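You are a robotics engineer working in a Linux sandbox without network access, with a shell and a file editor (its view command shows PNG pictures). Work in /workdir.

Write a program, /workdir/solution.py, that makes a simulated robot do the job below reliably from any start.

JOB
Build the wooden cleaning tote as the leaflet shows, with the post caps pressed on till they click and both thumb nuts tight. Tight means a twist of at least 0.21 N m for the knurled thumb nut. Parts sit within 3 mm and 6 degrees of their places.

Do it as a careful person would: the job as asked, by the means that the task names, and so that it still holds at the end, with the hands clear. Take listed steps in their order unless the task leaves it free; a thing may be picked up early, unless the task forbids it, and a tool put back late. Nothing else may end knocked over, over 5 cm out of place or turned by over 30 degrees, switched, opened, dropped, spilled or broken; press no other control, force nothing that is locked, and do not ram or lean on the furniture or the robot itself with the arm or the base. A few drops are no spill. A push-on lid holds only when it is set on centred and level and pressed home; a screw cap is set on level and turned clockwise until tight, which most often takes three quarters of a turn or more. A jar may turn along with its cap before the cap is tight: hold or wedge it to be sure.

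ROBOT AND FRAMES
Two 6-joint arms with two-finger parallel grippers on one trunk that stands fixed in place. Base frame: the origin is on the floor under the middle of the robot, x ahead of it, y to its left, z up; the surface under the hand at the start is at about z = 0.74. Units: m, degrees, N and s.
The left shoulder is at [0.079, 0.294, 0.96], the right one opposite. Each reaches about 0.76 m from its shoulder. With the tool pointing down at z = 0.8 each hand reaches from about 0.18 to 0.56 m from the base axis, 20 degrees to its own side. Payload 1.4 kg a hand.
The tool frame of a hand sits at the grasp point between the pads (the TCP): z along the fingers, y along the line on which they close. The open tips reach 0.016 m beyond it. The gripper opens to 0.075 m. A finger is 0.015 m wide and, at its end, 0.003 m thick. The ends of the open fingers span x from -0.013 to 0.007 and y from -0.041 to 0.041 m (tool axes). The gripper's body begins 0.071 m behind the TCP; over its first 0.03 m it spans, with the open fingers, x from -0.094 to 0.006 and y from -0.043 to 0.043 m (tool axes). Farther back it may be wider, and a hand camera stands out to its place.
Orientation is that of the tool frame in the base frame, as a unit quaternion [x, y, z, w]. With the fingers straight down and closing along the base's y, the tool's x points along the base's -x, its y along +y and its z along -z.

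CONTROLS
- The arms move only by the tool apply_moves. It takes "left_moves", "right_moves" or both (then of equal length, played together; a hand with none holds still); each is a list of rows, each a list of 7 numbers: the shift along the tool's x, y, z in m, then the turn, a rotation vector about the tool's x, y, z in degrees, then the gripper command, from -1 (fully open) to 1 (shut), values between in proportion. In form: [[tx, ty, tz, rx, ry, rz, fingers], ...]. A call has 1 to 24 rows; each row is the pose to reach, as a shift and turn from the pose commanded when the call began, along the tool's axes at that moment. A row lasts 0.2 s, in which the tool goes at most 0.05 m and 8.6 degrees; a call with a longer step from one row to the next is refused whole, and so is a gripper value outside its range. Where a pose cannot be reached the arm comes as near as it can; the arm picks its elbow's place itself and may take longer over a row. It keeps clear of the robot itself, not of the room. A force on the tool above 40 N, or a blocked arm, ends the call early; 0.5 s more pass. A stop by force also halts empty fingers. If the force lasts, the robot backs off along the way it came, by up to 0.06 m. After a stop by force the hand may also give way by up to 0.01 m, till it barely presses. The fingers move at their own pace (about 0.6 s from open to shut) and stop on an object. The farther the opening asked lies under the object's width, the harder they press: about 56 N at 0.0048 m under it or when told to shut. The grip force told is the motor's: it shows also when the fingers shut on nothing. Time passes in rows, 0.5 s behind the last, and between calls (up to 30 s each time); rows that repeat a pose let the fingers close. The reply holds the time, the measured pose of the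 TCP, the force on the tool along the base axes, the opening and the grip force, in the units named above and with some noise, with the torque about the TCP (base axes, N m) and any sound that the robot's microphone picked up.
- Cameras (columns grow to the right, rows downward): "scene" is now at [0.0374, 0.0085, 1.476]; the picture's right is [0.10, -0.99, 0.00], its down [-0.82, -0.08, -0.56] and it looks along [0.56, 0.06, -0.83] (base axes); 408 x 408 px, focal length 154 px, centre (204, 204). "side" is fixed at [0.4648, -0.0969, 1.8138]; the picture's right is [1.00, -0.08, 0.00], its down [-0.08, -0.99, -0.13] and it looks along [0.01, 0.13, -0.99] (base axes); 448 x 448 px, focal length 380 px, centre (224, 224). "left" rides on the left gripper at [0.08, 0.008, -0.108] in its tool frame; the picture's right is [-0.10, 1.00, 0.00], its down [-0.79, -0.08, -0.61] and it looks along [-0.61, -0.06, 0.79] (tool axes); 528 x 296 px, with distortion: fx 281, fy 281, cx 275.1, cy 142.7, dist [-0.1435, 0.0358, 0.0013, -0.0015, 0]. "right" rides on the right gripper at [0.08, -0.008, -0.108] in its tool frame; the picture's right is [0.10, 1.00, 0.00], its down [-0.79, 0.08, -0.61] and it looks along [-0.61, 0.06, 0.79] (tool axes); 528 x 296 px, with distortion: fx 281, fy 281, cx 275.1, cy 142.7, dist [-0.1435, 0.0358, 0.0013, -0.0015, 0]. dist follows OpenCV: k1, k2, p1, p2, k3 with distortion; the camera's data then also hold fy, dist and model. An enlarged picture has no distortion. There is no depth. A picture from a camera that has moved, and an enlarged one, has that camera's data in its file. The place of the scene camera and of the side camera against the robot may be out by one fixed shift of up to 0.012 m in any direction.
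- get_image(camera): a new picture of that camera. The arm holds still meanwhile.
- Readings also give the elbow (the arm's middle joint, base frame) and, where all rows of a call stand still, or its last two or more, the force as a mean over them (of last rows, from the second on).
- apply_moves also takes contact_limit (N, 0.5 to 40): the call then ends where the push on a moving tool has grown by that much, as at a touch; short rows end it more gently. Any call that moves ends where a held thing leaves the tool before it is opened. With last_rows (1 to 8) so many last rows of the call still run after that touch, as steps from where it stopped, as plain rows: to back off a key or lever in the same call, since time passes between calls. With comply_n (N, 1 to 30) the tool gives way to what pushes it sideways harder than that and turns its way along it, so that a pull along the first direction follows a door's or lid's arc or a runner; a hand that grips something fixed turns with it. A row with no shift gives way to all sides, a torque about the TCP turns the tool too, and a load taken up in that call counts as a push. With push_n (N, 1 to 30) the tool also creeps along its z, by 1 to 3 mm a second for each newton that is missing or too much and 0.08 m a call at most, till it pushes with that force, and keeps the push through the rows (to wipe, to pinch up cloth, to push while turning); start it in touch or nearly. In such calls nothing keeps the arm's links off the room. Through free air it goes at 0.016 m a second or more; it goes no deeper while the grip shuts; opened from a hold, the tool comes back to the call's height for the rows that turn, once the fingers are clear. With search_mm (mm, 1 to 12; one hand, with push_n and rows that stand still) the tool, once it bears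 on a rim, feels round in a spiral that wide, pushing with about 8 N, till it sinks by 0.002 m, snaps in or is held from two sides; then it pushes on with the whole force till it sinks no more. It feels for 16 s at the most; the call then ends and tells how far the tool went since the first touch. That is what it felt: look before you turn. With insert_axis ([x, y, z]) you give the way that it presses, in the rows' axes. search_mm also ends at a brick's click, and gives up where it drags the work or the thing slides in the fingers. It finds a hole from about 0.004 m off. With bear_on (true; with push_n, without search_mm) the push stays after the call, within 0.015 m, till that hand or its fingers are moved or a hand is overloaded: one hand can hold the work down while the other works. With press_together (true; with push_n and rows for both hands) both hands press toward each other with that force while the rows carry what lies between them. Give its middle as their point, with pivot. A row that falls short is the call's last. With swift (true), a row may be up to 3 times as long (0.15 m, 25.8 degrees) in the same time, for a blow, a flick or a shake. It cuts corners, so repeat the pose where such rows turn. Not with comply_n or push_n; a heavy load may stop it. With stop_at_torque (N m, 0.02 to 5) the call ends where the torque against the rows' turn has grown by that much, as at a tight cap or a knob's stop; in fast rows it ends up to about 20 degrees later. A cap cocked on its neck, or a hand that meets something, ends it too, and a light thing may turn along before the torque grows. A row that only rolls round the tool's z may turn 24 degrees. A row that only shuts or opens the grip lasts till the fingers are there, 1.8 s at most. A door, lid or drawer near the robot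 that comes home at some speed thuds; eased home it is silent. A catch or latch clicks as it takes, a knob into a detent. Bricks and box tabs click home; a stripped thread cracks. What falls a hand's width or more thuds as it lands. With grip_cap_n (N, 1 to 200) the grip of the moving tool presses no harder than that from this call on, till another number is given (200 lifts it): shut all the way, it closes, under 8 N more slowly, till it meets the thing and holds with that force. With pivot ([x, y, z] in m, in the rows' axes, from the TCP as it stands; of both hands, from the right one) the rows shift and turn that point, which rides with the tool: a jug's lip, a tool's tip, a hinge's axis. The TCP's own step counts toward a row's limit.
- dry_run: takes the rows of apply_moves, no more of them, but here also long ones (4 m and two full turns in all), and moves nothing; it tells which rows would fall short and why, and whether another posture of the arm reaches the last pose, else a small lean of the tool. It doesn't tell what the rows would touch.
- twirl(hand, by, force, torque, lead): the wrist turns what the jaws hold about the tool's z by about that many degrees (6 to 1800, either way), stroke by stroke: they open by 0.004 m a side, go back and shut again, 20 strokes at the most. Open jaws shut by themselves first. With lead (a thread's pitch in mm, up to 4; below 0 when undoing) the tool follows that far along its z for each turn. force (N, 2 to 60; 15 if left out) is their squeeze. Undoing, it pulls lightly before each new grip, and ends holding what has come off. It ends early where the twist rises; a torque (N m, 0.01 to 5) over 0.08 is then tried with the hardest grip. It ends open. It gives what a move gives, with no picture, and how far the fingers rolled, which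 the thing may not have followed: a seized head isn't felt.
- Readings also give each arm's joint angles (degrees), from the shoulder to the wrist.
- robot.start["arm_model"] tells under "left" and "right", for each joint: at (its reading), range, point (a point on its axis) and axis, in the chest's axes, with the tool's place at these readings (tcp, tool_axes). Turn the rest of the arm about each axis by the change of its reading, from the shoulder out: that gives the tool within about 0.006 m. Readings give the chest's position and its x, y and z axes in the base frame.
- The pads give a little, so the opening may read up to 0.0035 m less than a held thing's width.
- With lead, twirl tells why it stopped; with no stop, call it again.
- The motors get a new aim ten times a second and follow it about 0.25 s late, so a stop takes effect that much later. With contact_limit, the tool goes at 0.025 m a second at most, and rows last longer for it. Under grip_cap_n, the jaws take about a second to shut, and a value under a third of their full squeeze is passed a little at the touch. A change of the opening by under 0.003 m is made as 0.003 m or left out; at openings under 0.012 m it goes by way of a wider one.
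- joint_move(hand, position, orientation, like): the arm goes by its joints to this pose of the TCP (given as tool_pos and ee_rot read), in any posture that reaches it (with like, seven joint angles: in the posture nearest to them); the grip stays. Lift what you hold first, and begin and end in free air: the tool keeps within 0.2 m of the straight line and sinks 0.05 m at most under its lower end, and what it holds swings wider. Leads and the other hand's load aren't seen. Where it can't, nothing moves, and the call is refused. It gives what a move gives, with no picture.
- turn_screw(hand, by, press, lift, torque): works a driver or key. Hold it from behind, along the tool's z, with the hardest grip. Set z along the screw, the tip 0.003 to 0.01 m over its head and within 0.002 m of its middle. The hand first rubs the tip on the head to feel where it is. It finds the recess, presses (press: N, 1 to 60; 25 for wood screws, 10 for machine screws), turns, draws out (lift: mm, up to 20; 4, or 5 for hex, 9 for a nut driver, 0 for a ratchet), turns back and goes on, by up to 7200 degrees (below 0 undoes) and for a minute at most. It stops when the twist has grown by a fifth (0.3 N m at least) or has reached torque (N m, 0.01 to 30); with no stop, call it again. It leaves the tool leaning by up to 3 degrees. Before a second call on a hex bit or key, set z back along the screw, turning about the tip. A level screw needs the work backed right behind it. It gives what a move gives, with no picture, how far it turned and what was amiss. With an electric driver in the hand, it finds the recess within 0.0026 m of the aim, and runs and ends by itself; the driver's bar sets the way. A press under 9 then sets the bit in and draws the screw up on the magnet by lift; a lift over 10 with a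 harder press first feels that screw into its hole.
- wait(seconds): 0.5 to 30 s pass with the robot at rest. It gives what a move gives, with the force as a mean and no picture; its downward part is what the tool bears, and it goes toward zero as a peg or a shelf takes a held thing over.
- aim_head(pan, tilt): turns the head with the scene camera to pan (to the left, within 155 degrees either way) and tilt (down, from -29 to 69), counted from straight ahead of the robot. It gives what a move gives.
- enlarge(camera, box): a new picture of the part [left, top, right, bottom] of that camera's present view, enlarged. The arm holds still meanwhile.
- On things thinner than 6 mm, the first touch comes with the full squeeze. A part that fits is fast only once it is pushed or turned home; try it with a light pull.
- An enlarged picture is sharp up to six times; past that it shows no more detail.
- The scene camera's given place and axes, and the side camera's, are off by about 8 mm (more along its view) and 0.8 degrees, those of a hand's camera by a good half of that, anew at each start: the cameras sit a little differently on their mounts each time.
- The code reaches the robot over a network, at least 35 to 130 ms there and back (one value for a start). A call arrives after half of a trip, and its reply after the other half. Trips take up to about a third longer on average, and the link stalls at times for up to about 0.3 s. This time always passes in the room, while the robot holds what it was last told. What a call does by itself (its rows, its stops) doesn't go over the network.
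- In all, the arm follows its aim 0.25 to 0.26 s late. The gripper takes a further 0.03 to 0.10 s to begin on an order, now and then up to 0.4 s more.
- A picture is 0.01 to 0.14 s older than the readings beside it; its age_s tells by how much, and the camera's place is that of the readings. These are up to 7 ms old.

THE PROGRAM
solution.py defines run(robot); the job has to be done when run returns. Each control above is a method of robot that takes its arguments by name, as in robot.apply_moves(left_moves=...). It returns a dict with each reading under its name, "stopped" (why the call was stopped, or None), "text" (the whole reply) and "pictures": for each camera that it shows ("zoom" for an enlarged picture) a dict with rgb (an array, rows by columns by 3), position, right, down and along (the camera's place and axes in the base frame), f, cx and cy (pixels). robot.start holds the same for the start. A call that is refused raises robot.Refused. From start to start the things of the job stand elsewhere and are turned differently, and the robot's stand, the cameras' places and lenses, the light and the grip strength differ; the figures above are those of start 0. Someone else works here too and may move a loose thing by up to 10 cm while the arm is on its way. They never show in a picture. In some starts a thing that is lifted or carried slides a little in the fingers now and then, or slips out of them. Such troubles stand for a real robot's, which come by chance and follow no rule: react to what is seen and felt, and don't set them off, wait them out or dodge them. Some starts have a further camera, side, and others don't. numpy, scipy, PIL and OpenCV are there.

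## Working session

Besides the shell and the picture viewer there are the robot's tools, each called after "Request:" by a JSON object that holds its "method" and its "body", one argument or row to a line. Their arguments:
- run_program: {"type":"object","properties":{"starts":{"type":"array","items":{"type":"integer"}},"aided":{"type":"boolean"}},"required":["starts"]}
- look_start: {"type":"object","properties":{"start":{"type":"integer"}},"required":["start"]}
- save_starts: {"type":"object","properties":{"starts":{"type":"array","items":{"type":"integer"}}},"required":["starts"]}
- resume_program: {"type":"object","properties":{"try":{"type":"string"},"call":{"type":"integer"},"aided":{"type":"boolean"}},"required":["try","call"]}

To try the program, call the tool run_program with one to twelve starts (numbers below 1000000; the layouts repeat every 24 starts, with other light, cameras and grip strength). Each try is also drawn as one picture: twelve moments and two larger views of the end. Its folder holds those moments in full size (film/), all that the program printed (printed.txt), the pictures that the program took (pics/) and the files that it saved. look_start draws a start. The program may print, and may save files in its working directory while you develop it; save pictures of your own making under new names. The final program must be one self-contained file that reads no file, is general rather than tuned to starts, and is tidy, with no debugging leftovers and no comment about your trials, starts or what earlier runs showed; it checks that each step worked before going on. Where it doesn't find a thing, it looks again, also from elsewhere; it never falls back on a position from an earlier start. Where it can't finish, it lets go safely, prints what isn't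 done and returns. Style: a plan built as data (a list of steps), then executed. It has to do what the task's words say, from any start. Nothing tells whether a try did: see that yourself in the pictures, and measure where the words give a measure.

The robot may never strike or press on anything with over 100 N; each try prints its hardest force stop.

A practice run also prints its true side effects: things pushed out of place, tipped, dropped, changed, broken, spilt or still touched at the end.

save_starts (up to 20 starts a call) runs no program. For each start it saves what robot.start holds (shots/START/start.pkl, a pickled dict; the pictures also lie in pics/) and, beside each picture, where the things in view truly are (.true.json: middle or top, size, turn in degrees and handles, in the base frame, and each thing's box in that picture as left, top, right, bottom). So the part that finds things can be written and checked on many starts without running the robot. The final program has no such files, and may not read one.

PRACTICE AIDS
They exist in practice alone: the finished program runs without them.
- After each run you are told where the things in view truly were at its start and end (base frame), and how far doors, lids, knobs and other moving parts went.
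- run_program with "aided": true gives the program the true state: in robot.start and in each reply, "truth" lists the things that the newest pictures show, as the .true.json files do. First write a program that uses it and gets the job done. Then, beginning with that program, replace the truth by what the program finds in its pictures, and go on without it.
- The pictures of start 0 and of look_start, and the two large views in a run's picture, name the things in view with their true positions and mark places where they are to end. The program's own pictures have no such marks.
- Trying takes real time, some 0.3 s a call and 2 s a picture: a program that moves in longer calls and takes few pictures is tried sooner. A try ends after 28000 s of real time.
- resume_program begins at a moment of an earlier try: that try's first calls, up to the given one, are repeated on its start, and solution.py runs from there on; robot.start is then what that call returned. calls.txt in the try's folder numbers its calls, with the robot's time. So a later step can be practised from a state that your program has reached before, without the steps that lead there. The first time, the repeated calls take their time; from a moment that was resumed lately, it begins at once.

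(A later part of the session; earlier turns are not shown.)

```bash
cd /workdir; sed -n '/STEP cap/,$p' runs/011_start5/out.txt | grep -v "see.*\(nut\|post\|base\|None$\)" | cut -c1-420 | grep -v " settle\| carry\| swing"
```

```text
[ 207  318] STEP cap real 249 cpu 44
[ 211  329]   see#87 cap True s0.67 e85 su2 brown d [-1.6  1.1 -1.2  0.1  0.3  0.1] err [ 4.7  0.8 -3. ] tilt 0
[ 212  329]   see#89 cap True s0.52 e112 su3 brown d [-0.5  0.5  0.6  0.1 -0.   0.1] err [ 4.6  0.7 -3. ] tilt 0
[ 220  337]  grip 26.4 (0.0)
[ 222  339]   see#90 cap True s0.69 e153 su5 brown d [ 1.2  0.1  1.1 -0.5  3.2  0. ] err [ 4.6 -0.7 -1.2] tilt 0
[ 223  343]     .14 [-0.3  0.4 38. ] lag [-1.1  0.5 -6. ] F [-7.  -7.1 -0.9]
[ 225  343]   see#92 cap True s0.72 e104 su2 brown d [ 0.2  0.  -0.4 -0.1  0.   0. ] err [ 6.2  0.5 -1.8] tilt 4
[ 226  345]     .3 [-0.2  0.4 25.5] lag [-0.4 -0.1 -2.5] F [0.9 1.1 1.1]
[ 227  346]     .3 [-0.8  0.2 14.2] lag [-0.1 -0.7 -0.1] F [0.6 0.8 0.3]
[ 228  346]   see#94 cap True s0.72 e103 su1 brown d [ 0.1  0.  -0.1 -0.1  0.   0. ] err [ 5.5  0.8 -1.6] tilt 4
[ 229  347]     .1 [ 0.5 -0.8 10.4] lag [ 0.8 -0.1  1.9] F [0.2 0.4 1.7]
[ 230  348]     .1 [ 1.  -0.4 10.3] lag [0.9 0.8 3.2] F [-1.8 -2.  -0.6]
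[ 231  349]     .1 [ 0.4 -0.2 11.2] lag [1.  1.  3.5] F [-2.  -1.9  0.1]
[ 232  350]     .1 [ 0.4  0.3 10.5] lag [0.5 0.9 1.2] F [-3.3 -2.6 -0.9]
[ 233  351]     .1 [-0.2  0.4  8.6] lag [0.5 0.3 0.1] F [7.6 5.7 0.7]
[ 234  351]     .1 [ 0.  -0.1  6.3] lag [ 0.9  0.5 -0.6] F [-1.7 -2.   0.1]
[ 235  352]     .1 [-0.5  0.4  4. ] lag [ 0.4  0.  -1.3] F [-0.6 -0.5  0.7]
[ 236  353]     .1 [-0.7  0.3  3.8] lag [ 0.5 -0.2 -4.1] F [1.1 0.6 1.8]
[ 237  353] TRUTH [('post', [0.75, 0.83], 0), ('post', [0.75, 0.83], 0), ('post', [0.75, 0.83], 0), (' cap', [0.831, 0.855], 4)]
[ 238  357] REPLY apply_moves None ['heard: snap']
[ 238  357]     .15 [-0.   0.6  1.4] lag [0. 0. 0.] F [1.1 0.3 8.1]
[ 238  357] push 8 .8, 49.2, 0.0, 64.1, 66.4, 93.4, 97.1] | right_elbow: [0.226, -0.156, 1.1331] | right joints allow a turn about the tool's z of: [20.0, -220.0] | chest position: [-0.0001, -0.0002, 0.9599] | chest axes: [[1.0, 0.0, 0.0001], [0.0, 1.0, 0.0001], [-0.0001, -0.0001, 1.0]] | head pan, tilt: [0.0, 61.0] | heard: snap
[ 239  357] TRUTH [('post', [0.75, 0.83], 0), ('post', [0.75, 0.83], 0), ('post', [0.75, 0.83], 0), (' cap', [0.83, 0.853], 2)]
[ 240  360]     .15 [-0.4  0.7  0.1] lag [0. 0. 0.] F [ 0.1 -0.9 15.4]
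[ 240  360] push 15 
[ 241  360] TRUTH [('post', [0.75, 0.83], 0), ('post', [0.75, 0.83], 0), ('post', [0.75, 0.83], 0), (' cap', [0.83, 0.853], 2)]
[ 242  364]     .15 [-0.7  0.3 -1.4] lag [0. 0. 0.] F [-1.4 -2.8 22.2]
[ 242  364] push 22 
[ 243  364] TRUTH [('post', [0.75, 0.83], 0), ('post', [0.75, 0.83], 0), ('post', [0.75, 0.83], 0), (' cap', [0.83, 0.853], 1)]
[ 244  368]     .15 [-1.1 -0.2 -5.2] lag [0. 0. 0.] F [-4.  -4.5 30.1]
[ 244  368] push 30 
[ 245  368] TRUTH [('post', [0.75, 0.83], 0), ('post', [0.75, 0.83], 0), ('post', [0.75, 0.83], 0), (' cap', [0.83, 0.852], 0)]
[ 246  369]  grip 46.5 (0.0)
[ 249  371]   see#97 cap True s0.59 e167 su5 brown d [-0.8  0.2  2.6  1.5  0.9  0. ] err [ 5.   1.6 -1.2] tilt 0
[ 249  371] TRUTH [('post', [0.75, 0.83], 0), ('post', [0.75, 0.83], 0), ('post', [0.75, 0.83], 0), (' cap', [0.83, 0.852], 0)]
[ 249  371] STEP cap real 300 cpu 47
[ 252  378]   see#98 cap True s0.65 e90 su8 brown d [ 1.1 -4.9 -1.5 -0.3 -0.  -0.5] err [ 2.2  0.7 -3.2] tilt 0
[ 253  378]   see#100 cap True s0.57 e145 su3 brown d [-0.1 -0.   0.5 -0.1 -0.1 -0. ] err [ 2.1  0.7 -3.3] tilt 0
[ 258  385]  grip 26.7 (0.0)
[ 260  387]   see#101 cap True s0.70 e167 su4 brown d [-0.1 -0.   1.5 -0.3  3.4  0. ] err [ 2.8  1.  -2.1] tilt 0
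[ 262  393]     .25 [ 4.3  1.7 37.1] lag [-0.3  3.4 -5.5] F [ 0.1 -1.  -0.7]
[ 264  393]   see#103 cap True s0.82 e136 su1 brown d [ 0.2  0.  -0.2  0.   0.  -0. ] err [ 5.7  1.1 -2.2] tilt 4
[ 265  395]     .3 [ 0.3  1.8 24. ] lag [-1.7  0.2 -1. ] F [-3.2 -3.6 -0.5]
[ 266  396]     .1 [-1.   1.3 23.8] lag [-2.5 -0.8 -1.5] F [1.2 0.8 1. ]
[ 267  397]     .1 [ 0.8 -0.1 21.2] lag [-2.2  0.3  0.6] F [1.5 1.6 0.8]
[ 268  398]     .2 [-2.   0.1 17.3] lag [-0.1 -1.9 -3.3] F [-0.6 -0.4  1.6]
[ 269  399]     .1 [ 0.2 -2.3 12. ] lag [ 2.2 -1.3 -0.4] F [-4.3 -5.5 -0.8]
[ 270  399]     .1 [-1.7 -0.4 14. ] lag [ 2.2 -3.  -1. ] F [ 4.8  4.9 -0.4]
[ 271  400]     .1 [-0.2  0.6 13.6] lag [ 1.5 -2.7 -0.5] F [ 1.6  1.1 -0.3]
[ 272  400]   see#105 cap True s0.80 e131 su1 brown d [ 0.1 -0.  -0.2 -0.   0.2  0. ] err [ 6.6  0.6 -1.2] tilt 4
[ 273  401]     .1 [-0.7 -0.6 11.9] lag [ 2.1 -3.1 -0.2] F [3.2 4.3 1.8]
[ 274  402]     .1 [ 1.6 -1.6 10.4] lag [ 3.3 -1.4  1.4] F [-4.4 -3.9 -0.6]
[ 275  403]     .1 [-1.   0.4 12.7] lag [ 2.6 -2.8  0.3] F [-5.1 -5.8 -0.8]
[ 276  404]     .1 [ 0.4  1.2 11.5] lag [ 1.5 -2.1  1. ] F [4.2 5.9 1.6]
[ 277  404]     .1 [-0.  -1.7 10.4] lag [ 3.4 -2.3  2.4] F [-3.  -5.1 -1.1]
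[ 278  405]     .1 [ 0.3  0.4 11.5] lag [ 2.6 -2.   2.6] F [ 3.3  2.9 -0.1]
[ 279  406]     .1 [ 0.3  0.5 10.2] lag [ 2.5 -2.   0.9] F [ 0.5  2.  -0.5]
[ 280  407]     .1 [0.7 0.1 8.1] lag [ 2.9 -1.7 -0. ] F [1.2 2.  0.8]
[ 281  408]     .1 [0.7 0.6 6.8] lag [ 2.4 -1.7 -1.7] F [0.2 0.6 0.9]
[ 282  408]     .1 [ 0.4 -0.1  4.8] lag [ 3.1 -2.  -2.6] F [0.3 1.  2.4]
[ 283  409]     .1 [-0.  -0.3  2.9] lag [ 3.3 -2.4 -3.7] F [-2.6 -4.2  2.5]
[ 284  409] TRUTH [('post', [0.75, 0.83], 0), ('post', [0.75, 0.83], 0), ('post', [0.75, 0.83], 0), (' cap', [0.831, 0.855], 4), (' cap', [0.83, 0.852], 0)]
[ 285  414] REPLY apply_moves stopped in row 3 (right hand): it sank and bears again, or is held from two sides; the commanded pose is now the measured one ['the right tool went since the first touch: [-0.0014, -0.0013, -0.0006]', 'heard: snap', 'stopped in row 3 (right hand): it sank and bears again, or is held from two sides; the commanded pose is now the measured one']
[ 285  414]     .3 [ 0.7 -2.7  2.4] lag [0. 0. 0.] F [ 1.2  1.  -2.4]
[ 286  414] TRUTH [('post', [0.751, 0.831], 0), ('post', [0.75, 0.83], 0), ('post', [0.751, 0.831], 0), (' cap', [0.831, 0.853], 1), (' cap', [0.831, 0.853], 0)]
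[ 287  414]  grip 45.9 (0.0)
[ 290  416]   see#108 cap True s0.62 e236 su12 brown d [ 0.8 -0.3  0.2  1.   3.1 -0. ] err [ 7.5  2.3 -3.5] tilt 0
[ 290  416] TRUTH [('post', [0.75, 0.83], 0), ('post', [0.75, 0.83], 0), ('post', [0.75, 0.83], 0), (' cap', [0.83, 0.852], 0), (' cap', [0.83, 0.852], 0)]
[ 290  416] STEP cap real 339 cpu 49
[ 290  416]  ferry cap 0.4 right [370. -85.] (0.7)
[ 292  422]   see#109 cap False s0.08 e-52 su0 white d [ 0.5 -0.5 -0.  -0.  -0.1 -0.1] err far
[ 292  422]   see#110 cap False s0.27 e-7 su22 white d [-35.1   0.9  -1.1  -0.1   0.4   0.1] err far
[ 292  422]   see#113 cap True s0.71 e63 su0 brown d [ 0.  0. -0. -0.  0.  0.] err far
[ 292  422] TROUBLE something has been moved
[ 292  422]  ferry cap 0.4 right [350. -85.] (1.0)
[ 294  429]   see#114 cap False s0.16 e-32 su3 white d [-2.4 -1.6 -1.  -0.3  0.3  0.1] err far
[ 294  429]   see#115 cap True s0.68 e93 su19 brown d [-28.8   4.4  -1.3  -0.4   0.4   0.1] err far
[ 295  429]   see#118 cap True s0.53 e114 su1 brown d [-0.1  0.   0.1 -0.1  0.1  0. ] err far
[ 295  429] TROUBLE the cap stands otherwise than was thought
[ 295  429]  ferry cap 0.4 right [350. -85.] (1.0)
[ 297  434]   see#119 cap True s0.67 e90 su0 brown d [0.3 0.6 0.1 0.  0.  0. ] err far
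[ 298  434]   see#121 cap True s0.57 e141 su5 brown d [-0.4 -0.3  0.5 -0.1  0.   0. ] err far
[ 302  440]  grip 26.1 (0.0)
[ 304  442]   see#122 cap True s0.64 e138 su5 brown d [-1.7 -0.   1.6 -0.5  3.6  0. ] err far
[ 306  447]   see#123 cap True s0.74 e176 su1 brown d [-0.   0.   0.1 -0.2  0.  -0. ] err far
[ 310  452]  grip 50.2 (0.0)
[ 312  454]   see#124 cap True s0.55 e115 su1 brown d [-1.5 -0.7  0.5 -0.  -0.   0.1] err far
[ 317  472]   see#125 cap True s0.64 e83 su1 brown d [ 0.5 -1.3  0.9 -0.  -0.2 -0.1] err far
[ 318  472]   see#129 cap True s0.54 e127 su1 brown d [-0.4  0.3 -0.1  0.  -0.   0. ] err far
[ 322  478]  grip 26.7 (0.0)
[ 324  480]   see#130 cap True s0.67 e162 su4 brown d [-1.5  0.2  1.  -0.3  3.1 -0. ] err far
[ 325  485]     .19 [ 1.3  0.3 37.2] lag [-0.5  0.7 -5.1] F [ 5.4 -1.1  1.6]
[ 327  485]   see#132 cap True s0.77 e122 su1 brown d [ 0.2 -0.  -0.3  0.1  0.   0. ] err far
[ 328  487]     .3 [ 1.4 -1.4 23.1] lag [ 1.3  1.4 -0.1] F [ 0.  -0.1  0.6]
[ 329  488]     .1 [ 0.9 -0.5 21.9] lag [1.5 1.9 1.1] F [0.  0.2 0.4]
[ 330  489]     .2 [-0.2 -0.5 15.1] lag [ 0.4 -0.1 -1.1] F [-5.3  0.5 -0.6]
[ 331  489]   see#134 cap True s0.72 e108 su0 brown d [ 0.   0.  -0.1  0.1  0.   0. ] err far
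[ 332  490]     .1 [ 0.2  0.5 13. ] lag [-0.1 -0.1 -1. ] F [ 0.2 -0.6  0.8]
[ 333  491]     .1 [ 0.2  0.6 13. ] lag [-0.5  0.  -1.7] F [ 0.1 -0.9  0.1]
[ 334  492]     .1 [-0.  -0.1 11.1] lag [-0.4 -0.  -0.6] F [1.5 0.  0.7]
[ 335  493]     .1 [0.5 0.5 8.4] lag [-1.   0.5 -0.9] F [ 0.3  1.4 -0.2]
[ 336  493]     .1 [-0.   1.2  5.7] lag [-1.7 -0.  -1.2] F [-0.5 -0.5  0.8]
[ 337  494]     .1 [0.6 1.1 4.6] lag [-1.6  0.6 -3.1] F [ 4.6 -1.6  3.8]
[ 338  495]     .1 [0.1 1.2 4.1] lag [-1.7  0.2 -5.6] F [ 1.1 -1.4  5.3]
[ 339  496]     .1 [-0.1  1.5  3.7] lag [-2.  -0.  -8.2] F [0.1 0.2 6.5]
[ 340  496] TRUTH [('post', [0.75, 0.83], 0), ('post', [0.75, 0.83], 0), ('post', [0.75, 0.83], 0), (' cap', [0.83, 0.852], 0), (' cap', [0.83, 0.852], 0)]
[ 341  496] REPLY apply_moves None ['heard: snap']
[ 341  496]     .1 [-0.4  1.3  2.7] lag [ -1.8  -0.3 -12.2] F [-1.8 -0.5 11.7]
[ 342  497]     .1 [-0.1  1.3  2.5] lag [ -1.7  -0.  -17. ] F [-0.5 -0.9 15.5]
[ 343  498]     .1 [-0.4  1.5  2.3] lag [ -1.9  -0.2 -21.8] F [-3.7  0.  20.3]
[ 344  499]     .1 [-0.4  1.5  1.6] lag [ -1.9  -0.2 -26.1] F [-3.4 -1.5 24.2]
[ 345  500]     .1 [-0.3  0.4 -2.5] lag [ -0.8  -0.1 -27. ] F [-2.9  0.  25.7]
[ 346  500]     .1 [-0.8  0.2 -5. ] lag [ -0.7  -0.5 -29.5] F [-3.1 -1.  28.5]
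[ 347  501]     .1 [-1.4 -1.4 -8.8] lag [  0.8  -1.  -30.8] F [-3.4 -1.7 32.6]
[ 348  502]     .1 [-1.7 -1.8 -9.2] lag [  1.2  -1.2 -35.4] F [-6.1 -2.1 34.6]
[ 349  503] REPLY apply_moves stopped in row 1 (left hand): the force on the tool passed its limit at 41 N (the readings are from after the stop); the commanded pose is now the measured one ['stops so far: 1, the hardest at 41 N', 'stopped in row 1 (left hand): the force on the tool passed its limit at 41 N (the readings are from after the stop); the commanded pose is now the measured one']
[ 349  503] TROUBLE the arm was stopped: stopped in row 1 (left hand): the force on the tool passed its limit at 41 N (the readings are from after the stop); the commanded pose is now the measured one
[ 349  503] STEP bar real 404 cpu 59
[ 350  508] REPLY apply_moves None ['stops so far: 1, the hardest at 41 N']
[ 351  510] REPLY apply_moves None ['stops so far: 1, the hardest at 41 N']
[ 351  510]     .31 [-238.7   79.2  -38.7] lag [-3.2  1.5 -2.4] F [-3.  -2.5  2.3]
[ 352  510]   see#136 bar True s0.91 e133 su1 brown d [-0.8  0.3 -0.3  0.1  0.3 -0.2] err [ 6.8  2.  -0.8] tilt 0
[ 352  510]   see#137 rack True s0.63 e719 su10 None d [ 0.8 -1.7 -1.6 -0.4  0.4  0.1] 
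[ 353  510]   see#138 bar True s0.90 e128 su4 brown d [ 0.1  0.1  0.7  0.1  0.  -0. ] err [ 7.   2.3 -0.2] tilt 0
[ 354  512] REPLY apply_moves None ['stops so far: 1, the hardest at 41 N']
[ 354  512]     .1 [-241.1   77.7  -45. ] lag [-3.4  1.1 -0.7] F [-0.1 -0.3  1.5]
[ 355  514] REPLY apply_moves None ['stops so far: 1, the hardest at 41 N']
[ 355  514]     .10 [-241.4   78.4  -83.3] lag [-1.8 -0.5 -0.3] F [-3.1  0.2  2.4]
[ 356  515] REPLY apply_moves None ['stops so far: 1, the hardest at 41 N']
[ 356  515]     .1 [-241.5   76.5  -85.9] lag [-1.  -0.7  0.9] F [-5.4 -3.1  1.2]
[ 357  516] REPLY apply_moves None ['stops so far: 1, the hardest at 41 N']
[ 357  516]     .1 [-241.8   75.9  -85.9] lag [-0.5 -1.   0.9] F [-1.3 -1.9  1. ]
[ 357  516]  grip 24.8 (0.0)
[ 358  518] REPLY apply_moves None ['stops so far: 1, the hardest at 41 N']
[ 358  518]     .7 [-238.6   73.8  -41.5] lag [1.4 2.8 5.4] F [ 0.2  0.  -2.5]
[ 359  518]   see#139 bar True s0.88 e248 su1 brown d [ 1.2  0.1 -0.4  0.1  0.2 -0. ] err [ 8.2  1.9 -0.2] tilt 1
[ 360  524] REPLY apply_moves None ['stops so far: 1, the hardest at 41 N']
[ 361  524] REPLY apply_moves None ['stops so far: 1, the hardest at 41 N']
[ 361  524]     .25 [-0.3 -0.3 49.6 -0.3 -0.3 51.3] lag [ 0.4  1.1 -0.6] F [1.7 0.2 1.1]
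[ 363  524]   see#141 bar True s0.87 e241 su1 brown d [ 0.1  0.  -0.1  0.   0.   0.1] err [ 7.6 -1.7 -1.8] tilt 1
[ 364  526] REPLY apply_moves None ['stops so far: 1, the hardest at 41 N']
[ 364  526]     .2 [-0.  -0.3 42.1 -0.  -0.4 41.7] lag [-0.1  0.5 -1. ] F [ 0.7 -0.1  1.6]
[ 365  527] REPLY apply_moves None ['stops so far: 1, the hardest at 41 N']
[ 365  527]     .3 [-0.4  0.8 30.9 -0.4  0.9 30.4] lag [ 0.2 -0.7  1.3] F [ 5.1 -3.9  2.1]
[ 366  527]   see#143 bar True s0.87 e240 su1 brown d [ 0.2  0.  -0.  -0.   0.1  0. ] err [ 7.9  0.2 -1. ] tilt 1
[ 367  528] REPLY apply_moves None ['stops so far: 1, the hardest at 41 N']
[ 367  528]     .1 [-1.2 -1.5 29.8 -1.2 -0.5 29.4] lag [0.7 0.5 0.4] F [-3.4  3.3 -1.1]
[ 368  529] REPLY apply_moves None ['stops so far: 1, the hardest at 41 N']
[ 368  529]     .1 [ 0.   0.4 26.9  0.   0.6 27. ] lag [ 0.5 -0.3  1.8] F [ 0.2 -1.  -0.6]
[ 369  530] REPLY apply_moves None ['stops so far: 1, the hardest at 41 N']
[ 369  530]     .1 [-0.1  0.6 27.3 -0.1  0.6 27. ] lag [ 0.6 -0.7  2.4] F [-1.   1.9 -1.3]
[ 370  531] REPLY apply_moves None ['stops so far: 1, the hardest at 41 N']
[ 370  531]     .1 [-0.3  0.4 28.3 -0.3  0.4 28. ] lag [ 0.9 -1.   2. ] F [-1.1  0.2 -0.8]
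[ 371  532] REPLY apply_moves None ['stops so far: 1, the hardest at 41 N']
[ 371  532]     .1 [ 0.2 -0.1 27.9  0.2 -0.8 27.8] lag [ 0.6 -0.5  2.2] F [ 3.9 -2.   0.8]
[ 372  532] REPLY apply_moves None ['stops so far: 1, the hardest at 41 N']
[ 372  532]     .1 [ 0.1  1.1 27.6  0.1  0.6 27.5] lag [ 0.5 -1.4  2.6] F [ 3.2 -2.3  0.4]
[ 373  534] REPLY apply_moves None ['stops so far: 1, the hardest at 41 N']
[ 373  534]     .4 [-0.1  0.6 23.8 -0.1 -0.2 25. ] lag [ 1.  -0.8 -2. ] F [ 1.6 -0.8  2.4]
[ 374  537] REPLY apply_moves None ['stops so far: 1, the hardest at 41 N']
[ 374  537]     .12 [ 0.1  0.5 23.3  0.1 -0.1 24.9] lag [ 0.9 -0.9 -4.8] F [0.  0.8 4. ]
[ 375  540] REPLY apply_moves None ['stops so far: 1, the hardest at 41 N']
[ 375  540]     .12 [-0.   0.4 23.2 -0.  -0.4 24.8] lag [ 0.9 -0.7 -5. ] F [-0.1 -0.1  3.7]
[ 376  543] REPLY apply_moves None ['stops so far: 1, the hardest at 41 N']
[ 376  543]     .12 [ 0.4  1.1 23.2  0.4  0.2 24.6] lag [ 0.5 -1.3 -5. ] F [ 1.7 -1.   6.8]
[ 376  543]  work_down False [23.2 24.6] (0.1)
[ 377  544] REPLY apply_moves None ['stops so far: 1, the hardest at 41 N']
[ 377  544]     .4 [ 0.2  1.9 34.8  0.2  1.4 35.5] lag [ 0.6 -2.3  2.3] F [-1.9 -0.8 -3.5]
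[ 378  544]   see#145 bar True s0.86 e241 su5 brown d [-0.2  0.  -0.  -0.   0.6  0.1] err [ 5.9 -0.6 -1.4] tilt 1
[ 379  545] REPLY apply_moves None ['stops so far: 1, the hardest at 41 N']
[ 379  545]     .1 [-0.  -1.8 32.  -0.  -1.1 32.2] lag [ 0.4 -0.7 -0.1] F [ 4.5 -0.5  2.2]
[ 380  546] REPLY apply_moves None ['stops so far: 1, the hardest at 41 N']
[ 380  546]     .1 [-0.2 -0.4 29.  -0.2  0.1 29. ] lag [ 0.6 -0.9 -0.1] F [-0.3 -1.  -0.4]
[ 381  547] REPLY apply_moves None ['stops so far: 1, the hardest at 41 N']
[ 381  547]     .4 [ 0.  -0.4 23.3  0.   0.  23.5] lag [ 0.5 -0.8 -2.4] F [ 0.4 -0.6  3.4]
[ 382  548] REPLY apply_moves None ['stops so far: 1, the hardest at 41 N']
[ 382  548]     .4 [-0.2 -0.8 23.1 -0.2 -0.4 23.3] lag [ 0.6 -0.3 -7.9] F [ 3.1 -1.   7.9]
[ 383  552] REPLY apply_moves None ['stops so far: 1, the hardest at 41 N']
[ 383  552]     .12 [ 0.2 -0.6 22.5  0.2 -0.3 24.1] lag [ 0.5 -0.6 -7.9] F [-0.4 -0.3  5.1]
[ 384  554] REPLY apply_moves None ['stops so far: 1, the hardest at 41 N']
[ 384  554]     .12 [ 1.5 -0.8 22.3  1.5 -0.5 24.2] lag [-0.8 -0.4 -7.8] F [-3.   1.1  4.1]
[ 385  558] REPLY apply_moves None ['stops so far: 1, the hardest at 41 N']
[ 385  558]     .12 [ 3.3 -0.7 22.3  3.3 -0.9 24.8] lag [-2.5 -0.2 -8. ] F [ 0.  -1.1  5.5]
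[ 385  558]  work_down False [22.3 24.7] (0.1)
[ 386  559] REPLY apply_moves None ['stops so far: 1, the hardest at 41 N']
[ 386  559]     .7 [ 0.8  1.2 34.2  0.8  0.9 34.5] lag [-0.1 -2.1  1.9] F [-6.5  3.3 -3.3]
[ 387  559]   see#147 bar True s0.80 e223 su16 brown d [-0.2 -0.   0.  -0.   1.2  0.1] err [ 6.  -1.7 -2. ] tilt 2
[ 388  561] REPLY apply_moves None ['stops so far: 1, the hardest at 41 N']
[ 388  561]     .1 [-0.4 -1.3 30.3 -0.4 -0.6 29.2] lag [ 0.1 -1.   1.7] F [ 3.6 -2.3  1.9]
[ 389  561] REPLY apply_moves None ['stops so far: 1, the hardest at 41 N']
[ 389  561]     .1 [ 0.2  0.8 28.6  0.2  0.9 27.9] lag [-0.2 -2.1  1.9] F [ 1.1 -1.3 -0.3]
[ 390  562] REPLY apply_moves None ['stops so far: 1, the hardest at 41 N']
[ 390  562]     .1 [-0.3  0.7 26.8 -0.3  0.7 27.1] lag [ 0.3 -2.5  3.1] F [ 2.8 -1.2  0.9]
[ 391  563] REPLY apply_moves None ['stops so far: 1, the hardest at 41 N']
[ 391  563]     .1 [-0.3  0.6 27.  -0.3  0.6 27.3] lag [ 0.6 -2.9  3.7] F [-0.7  0.1 -1.1]
[ 392  564] REPLY apply_moves None ['stops so far: 1, the hardest at 41 N']
[ 392  564]     .1 [ 0.6 -0.1 29.4  0.6 -0.1 29.8] lag [ 0.  -2.7  2. ] F [-0.7  0.5 -0.6]
[ 393  564] REPLY apply_moves None ['stops so far: 1, the hardest at 41 N']
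[ 393  564]     .1 [ 0.4 -0.1 29.4  0.4 -0.5 29.8] lag [-0.2 -2.4  0.8] F [0.  0.4 0.4]
[ 394  566] REPLY apply_moves None ['stops so far: 1, the hardest at 41 N']
[ 394  566]     .4 [ 1.2 -1.  23.4  1.1 -1.4 24.3] lag [-0.8 -1.6 -1.3] F [0.7 0.  2. ]
[ 395  567] REPLY apply_moves None ['stops so far: 1, the hardest at 41 N']
[ 395  567]     .4 [ 1.1 -1.3 23.1  1.1 -1.7 24.1] lag [-0.9 -1.3 -6.9] F [ 2.7 -0.6  5.9]
[ 396  570] REPLY apply_moves None ['stops so far: 1, the hardest at 41 N']
[ 396  570]     .12 [ 1.5 -0.7 22.8  1.5 -1.2 24.5] lag [-1.2 -1.9 -7. ] F [-1.1  0.9  5.2]
[ 397  573] REPLY apply_moves None ['stops so far: 1, the hardest at 41 N']
[ 397  573]     .12 [ 1.5 -0.9 22.9  1.5 -1.4 24.9] lag [-1.2 -1.7 -7.2] F [ 1.9 -1.4  5.7]
[ 398  576] REPLY apply_moves None ['stops so far: 1, the hardest at 41 N']
[ 398  576]     .12 [ 5.  -1.7 22.5  5.  -2.5 25.4] lag [-4.5 -0.9 -6.8] F [ 5.2 -2.3  6.5]
[ 398  576]  work_down False [22.4 25.3] (0.1)
[ 399  578] REPLY apply_moves None ['stops so far: 1, the hardest at 41 N']
[ 399  578]     .7 [ 0.7 -0.  33.9  0.7 -0.7 34.2] lag [-0.3 -2.4  3.5] F [-2.2  0.3 -1.5]
[ 400  578]   see#149 bar True s0.85 e250 su9 brown d [-0.1 -0.   0.  -0.   0.9  0.1] err [ 5.2 -1.7 -1.7] tilt 2
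[ 401  579] REPLY apply_moves None ['stops so far: 1, the hardest at 41 N']
[ 401  579]     .1 [ 0.8 -1.4 29.8  0.8 -0.8 28.5] lag [-1.2 -1.5  3.6] F [ 1.7 -0.3  2.7]
[ 402  580] REPLY apply_moves None ['stops so far: 1, the hardest at 41 N']
[ 402  580]     .1 [-1.2 -1.2 28.4 -1.2 -1.2 27.8] lag [ 0.2 -0.6  3.8] F [ 5.6 -3.2  1.9]
[ 403  581] REPLY apply_moves None ['stops so far: 1, the hardest at 41 N']
[ 403  581]     .1 [ 0.2  0.2 28.9  0.2  0.5 29.3] lag [-0.1 -1.2  2.9] F [ 5.1 -3.7  2. ]
[ 404  582] REPLY apply_moves None ['stops so far: 1, the hardest at 41 N']
[ 404  582]     .1 [-0.  -0.1 28.5 -0.   0.2 28.7] lag [-0.1 -1.2  2.6] F [ 1.5 -0.5  0.8]
[ 405  583] REPLY apply_moves None ['stops so far: 1, the hardest at 41 N']
[ 405  583]     .4 [ 0.2 -0.  23.6  0.1 -0.7 24.1] lag [-0.1 -0.9 -0.6] F [-0.3  0.2  2. ]
[ 406  584] REPLY apply_moves None ['stops so far: 1, the hardest at 41 N']
[ 406  584]     .4 [ 0.1 -0.3 22.9  0.1 -1.  24.9] lag [ 0.1 -0.8 -5.2] F [ 1.6 -0.7  5. ]
[ 407  587] REPLY apply_moves None ['stops so far: 1, the hardest at 41 N']
[ 407  587]     .12 [ 0.5  0.3 23.1  0.5 -0.2 25. ] lag [-0.4 -1.5 -5.3] F [-0.3 -1.2  4.4]
[ 408  590] REPLY apply_moves None ['stops so far: 1, the hardest at 41 N']
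[ 408  590]     .12 [ 0.3 -0.1 23.   0.3 -0.6 24.6] lag [-0.2 -1.1 -5. ] F [ 0.9 -0.5  4. ]
[ 409  593] REPLY apply_moves None ['stops so far: 1, the hardest at 41 N']
[ 409  593]     .12 [ 0.4 -0.  22.7  0.3 -0.7 24.7] lag [-0.2 -1.  -5.1] F [ 3.  -1.8  5.2]
[ 409  593]  work_down False [22.7 24.7] (0.1)
[ 410  594] REPLY apply_moves None ['stops so far: 1, the hardest at 41 N']
[ 410  594]     .4 [-0.5  1.9 35.2 -0.5  1.2 36. ] lag [ 0.6 -2.7  2.8] F [-1.7  0.3 -0.7]
[ 411  594]   see#151 bar True s0.86 e254 su2 brown d [-0.1 -0.   0.   0.   0.4  0. ] err [ 6.2  0.1 -2.1] tilt 1
[ 412  596] REPLY apply_moves None ['stops so far: 1, the hardest at 41 N']
[ 412  596]     .1 [ 0.7 -0.9 33.3  0.7 -1.  33.8] lag [-0.4 -1.8 -0.9] F [ 0.3 -1.4  2.1]
[ 413  596] REPLY apply_moves None ['stops so far: 1, the hardest at 41 N']
[ 413  596]     .1 [-0.6 -0.5 28.5 -0.6 -0.6 28.8] lag [ 0.4 -1.5 -0. ] F [ 0.5 -0.3  0.9]
[ 414  597] REPLY apply_moves None ['stops so far: 1, the hardest at 41 N']
[ 414  597]     .1 [-0.1  0.7 28.  -0.1  0.5 28.3] lag [ 0.4 -2.2  0. ] F [-0.1  0.2  1.3]
[ 415  598] REPLY apply_moves None ['stops so far: 1, the hardest at 41 N']
[ 415  598]     .1 [-0.6  0.4 26.  -0.6 -0.  25.1] lag [ 0.9 -2.2  2.4] F [-4.3  1.9 -1. ]
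[ 416  599] REPLY apply_moves None ['stops so far: 1, the hardest at 41 N']
[ 416  599]     .1 [-0.   0.3 26.2 -0.   0.5 25.6] lag [ 0.7 -2.5  3.8] F [-1.3  1.6 -1.1]
[ 417  600] REPLY apply_moves None ['stops so far: 1, the hardest at 41 N']
[ 417  600]     .1 [-0.  -0.6 26.5 -0.  -0.5 26.2] lag [ 0.7 -1.8  4.9] F [-4.1  2.7 -3.6]
[ 418  601] REPLY apply_moves None ['stops so far: 1, the hardest at 41 N']
[ 418  601]     .4 [ 0.6 -0.9 23.8  0.6 -0.8 24.2] lag [ 0.2 -1.6 -0.6] F [ 1.7 -1.7  0.8]
[ 419  604] REPLY apply_moves None ['stops so far: 1, the hardest at 41 N']
[ 419  604]     .12 [ 1.3 -1.1 23.2  1.3 -0.8 24.6] lag [-0.4 -1.6 -2.7] F [-0.8  0.1  1.9]
[ 420  607] REPLY apply_moves None ['stops so far: 1, the hardest at 41 N']
[ 420  607]     .12 [ 1.  -1.8 23.3  1.  -1.9 24.4] lag [-0.1 -0.7 -2.9] F [ 5.5 -2.   4.4]
[ 421  610] REPLY apply_moves None ['stops so far: 1, the hardest at 41 N']
[ 421  610]     .12 [ 1.1 -0.7 23.3  1.1 -0.9 24.7] lag [-0.2 -1.7 -3. ] F [-0.8  0.6  2.3]
[ 421  610]  work_down False [23.3 24.7] (0.0)
[ 422  611] REPLY apply_moves None ['stops so far: 1, the hardest at 41 N']
[ 422  611]     .4 [-0.1 -0.6 34.3 -0.1 -0.6 34.8] lag [ 1.  -1.8  3.9] F [-0.1  0.4 -2. ]
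[ 423  611]   see#153 bar True s0.86 e253 su0 brown d [-0.   0.   0.  -0.   0.1  0. ] err [ 5.3 -1.1 -1.9] tilt 1
[ 424  612] REPLY apply_moves None ['stops so far: 1, the hardest at 41 N']
[ 424  612]     .1 [ 1.4 -1.2 33.1  1.4 -0.5 33.6] lag [-0.4 -1.2  0.2] F [ 4.8 -2.9  2.4]
[ 425  613] REPLY apply_moves None ['stops so far: 1, the hardest at 41 N']
[ 425  613]     .1 [-1.  -0.6 26.4 -1.  -1.5 26.2] lag [ 1.  -0.4  3.2] F [-5.3  3.7 -4. ]
[ 426  614] REPLY apply_moves None ['stops so far: 1, the hardest at 41 N']
[ 426  614]     .1 [ 0.5  0.6 27.3  0.5  0.5 26.9] lag [ 0.2 -1.1  3.6] F [-1.4  0.6 -1.4]
[ 427  615] REPLY apply_moves None ['stops so far: 1, the hardest at 41 N']
[ 427  615]     .1 [ 0.7  0.2 27.7  0.7  0.2 27.4] lag [-0.3 -1.2  3.8] F [-2.5  0.2 -1.4]
[ 428  616] REPLY apply_moves None ['stops so far: 1, the hardest at 41 N']
[ 428  616]     .1 [ 0.6 -0.4 28.   0.6 -0.5 28.3] lag [-0.7 -0.8  3.6] F [ 6.5 -4.   2.1]
[ 429  616] REPLY apply_moves None ['stops so far: 1, the hardest at 41 N']
[ 429  616]     .1 [ 0.2 -0.2 27.9  0.2 -0.3 28. ] lag [-0.7 -0.7  3.7] F [ 0.3  0.  -0.2]
[ 430  618] REPLY apply_moves None ['stops so far: 1, the hardest at 41 N']
[ 430  618]     .4 [-0.9 -0.4 22.8 -0.9 -0.5 22.7] lag [ 0.4 -0.5  0.9] F [ 2.  -1.1  1.4]
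[ 431  619] REPLY apply_moves None ['stops so far: 1, the hardest at 41 N']
[ 431  619]     .4 [-0.7  1.3 18.  -0.7  0.8 18. ] lag [ 0.2 -2.   0.5] F [-0.3  0.6  0. ]
[ 431  619]  work_down True [18. 18.] (0.0)
[ 432  620] REPLY apply_moves None ['stops so far: 1, the hardest at 41 N']
[ 432  620]     .4 [-1.2  0.4  0.9 -1.2 -0.2  0.9] lag [ 0.8 -1.1  0.7] F [-0.4  0.4  0.2]
[ 432  620]  work_down True [0.9 0.9] (0.0)
[ 433  621] REPLY apply_moves None ['stops so far: 1, the hardest at 41 N']
[ 433  621]     .1 [ 108.2  -63.  -136.2  -13.1   58.9 -136.6] lag [-0.2  0.1  0.8] F [ 3.3 -1.3  0.5]
[ 433  621]  grip 41.9 (0.0)
[ 434  623] REPLY apply_moves None ['stops so far: 1, the hardest at 41 N']
[ 434  623]     .7 [106.8 -62.7 -90.3 -14.7  59.3 -90.5] lag [ 0.1 -0.7  3.8] F [ 0.8 -0.2 -0.8]
[ 435  623]   see#156 bar True s0.97 e148 su1 brown d [ 0.1 -0.1 -0.7  0.   1.1 -0. ] err [ 6.8 -2.5 -2.3] tilt 0
[ 435  623] TRUTH [('post', [0.75, 0.83], 0), ('post', [0.75, 0.83], 0), ('post', [0.75, 0.83], 0), (' bar', [0.905, 0.919], 0), (' cap', [0.83, 0.852], 0), (' cap', [0.83, 0.852], 0)]
[ 435  623] STEP nut real 508 cpu 63
[ 436  629] REPLY apply_moves None ['stops so far: 1, the hardest at 41 N']
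[ 439  630] REPLY apply_moves None ['stops so far: 1, the hardest at 41 N']
[ 440  633] REPLY apply_moves None ['stops so far: 1, the hardest at 41 N']
[ 441  634] REPLY apply_moves None ['stops so far: 1, the hardest at 41 N']
[ 442  635] REPLY apply_moves None ['stops so far: 1, the hardest at 41 N']
[ 443  636] REPLY apply_moves None ['stops so far: 1, the hardest at 41 N']
[ 443  636]  grip 25.7 (0.0)
[ 444  638] REPLY apply_moves None ['stops so far: 1, the hardest at 41 N']
[ 446  644] REPLY apply_moves None ['stops so far: 1, the hardest at 41 N']
[ 447  647] REPLY apply_moves None ['stops so far: 1, the hardest at 41 N']
[ 447  647]     .37 [ 1.6 -0.6 37.9] lag [ 0.1 -0.2 -1.7] F [ 0.  -0.2 -2.2]
[ 448  647] TROUBLE the base is not where it was
[ 448  647] END real 523 cpu 65
```

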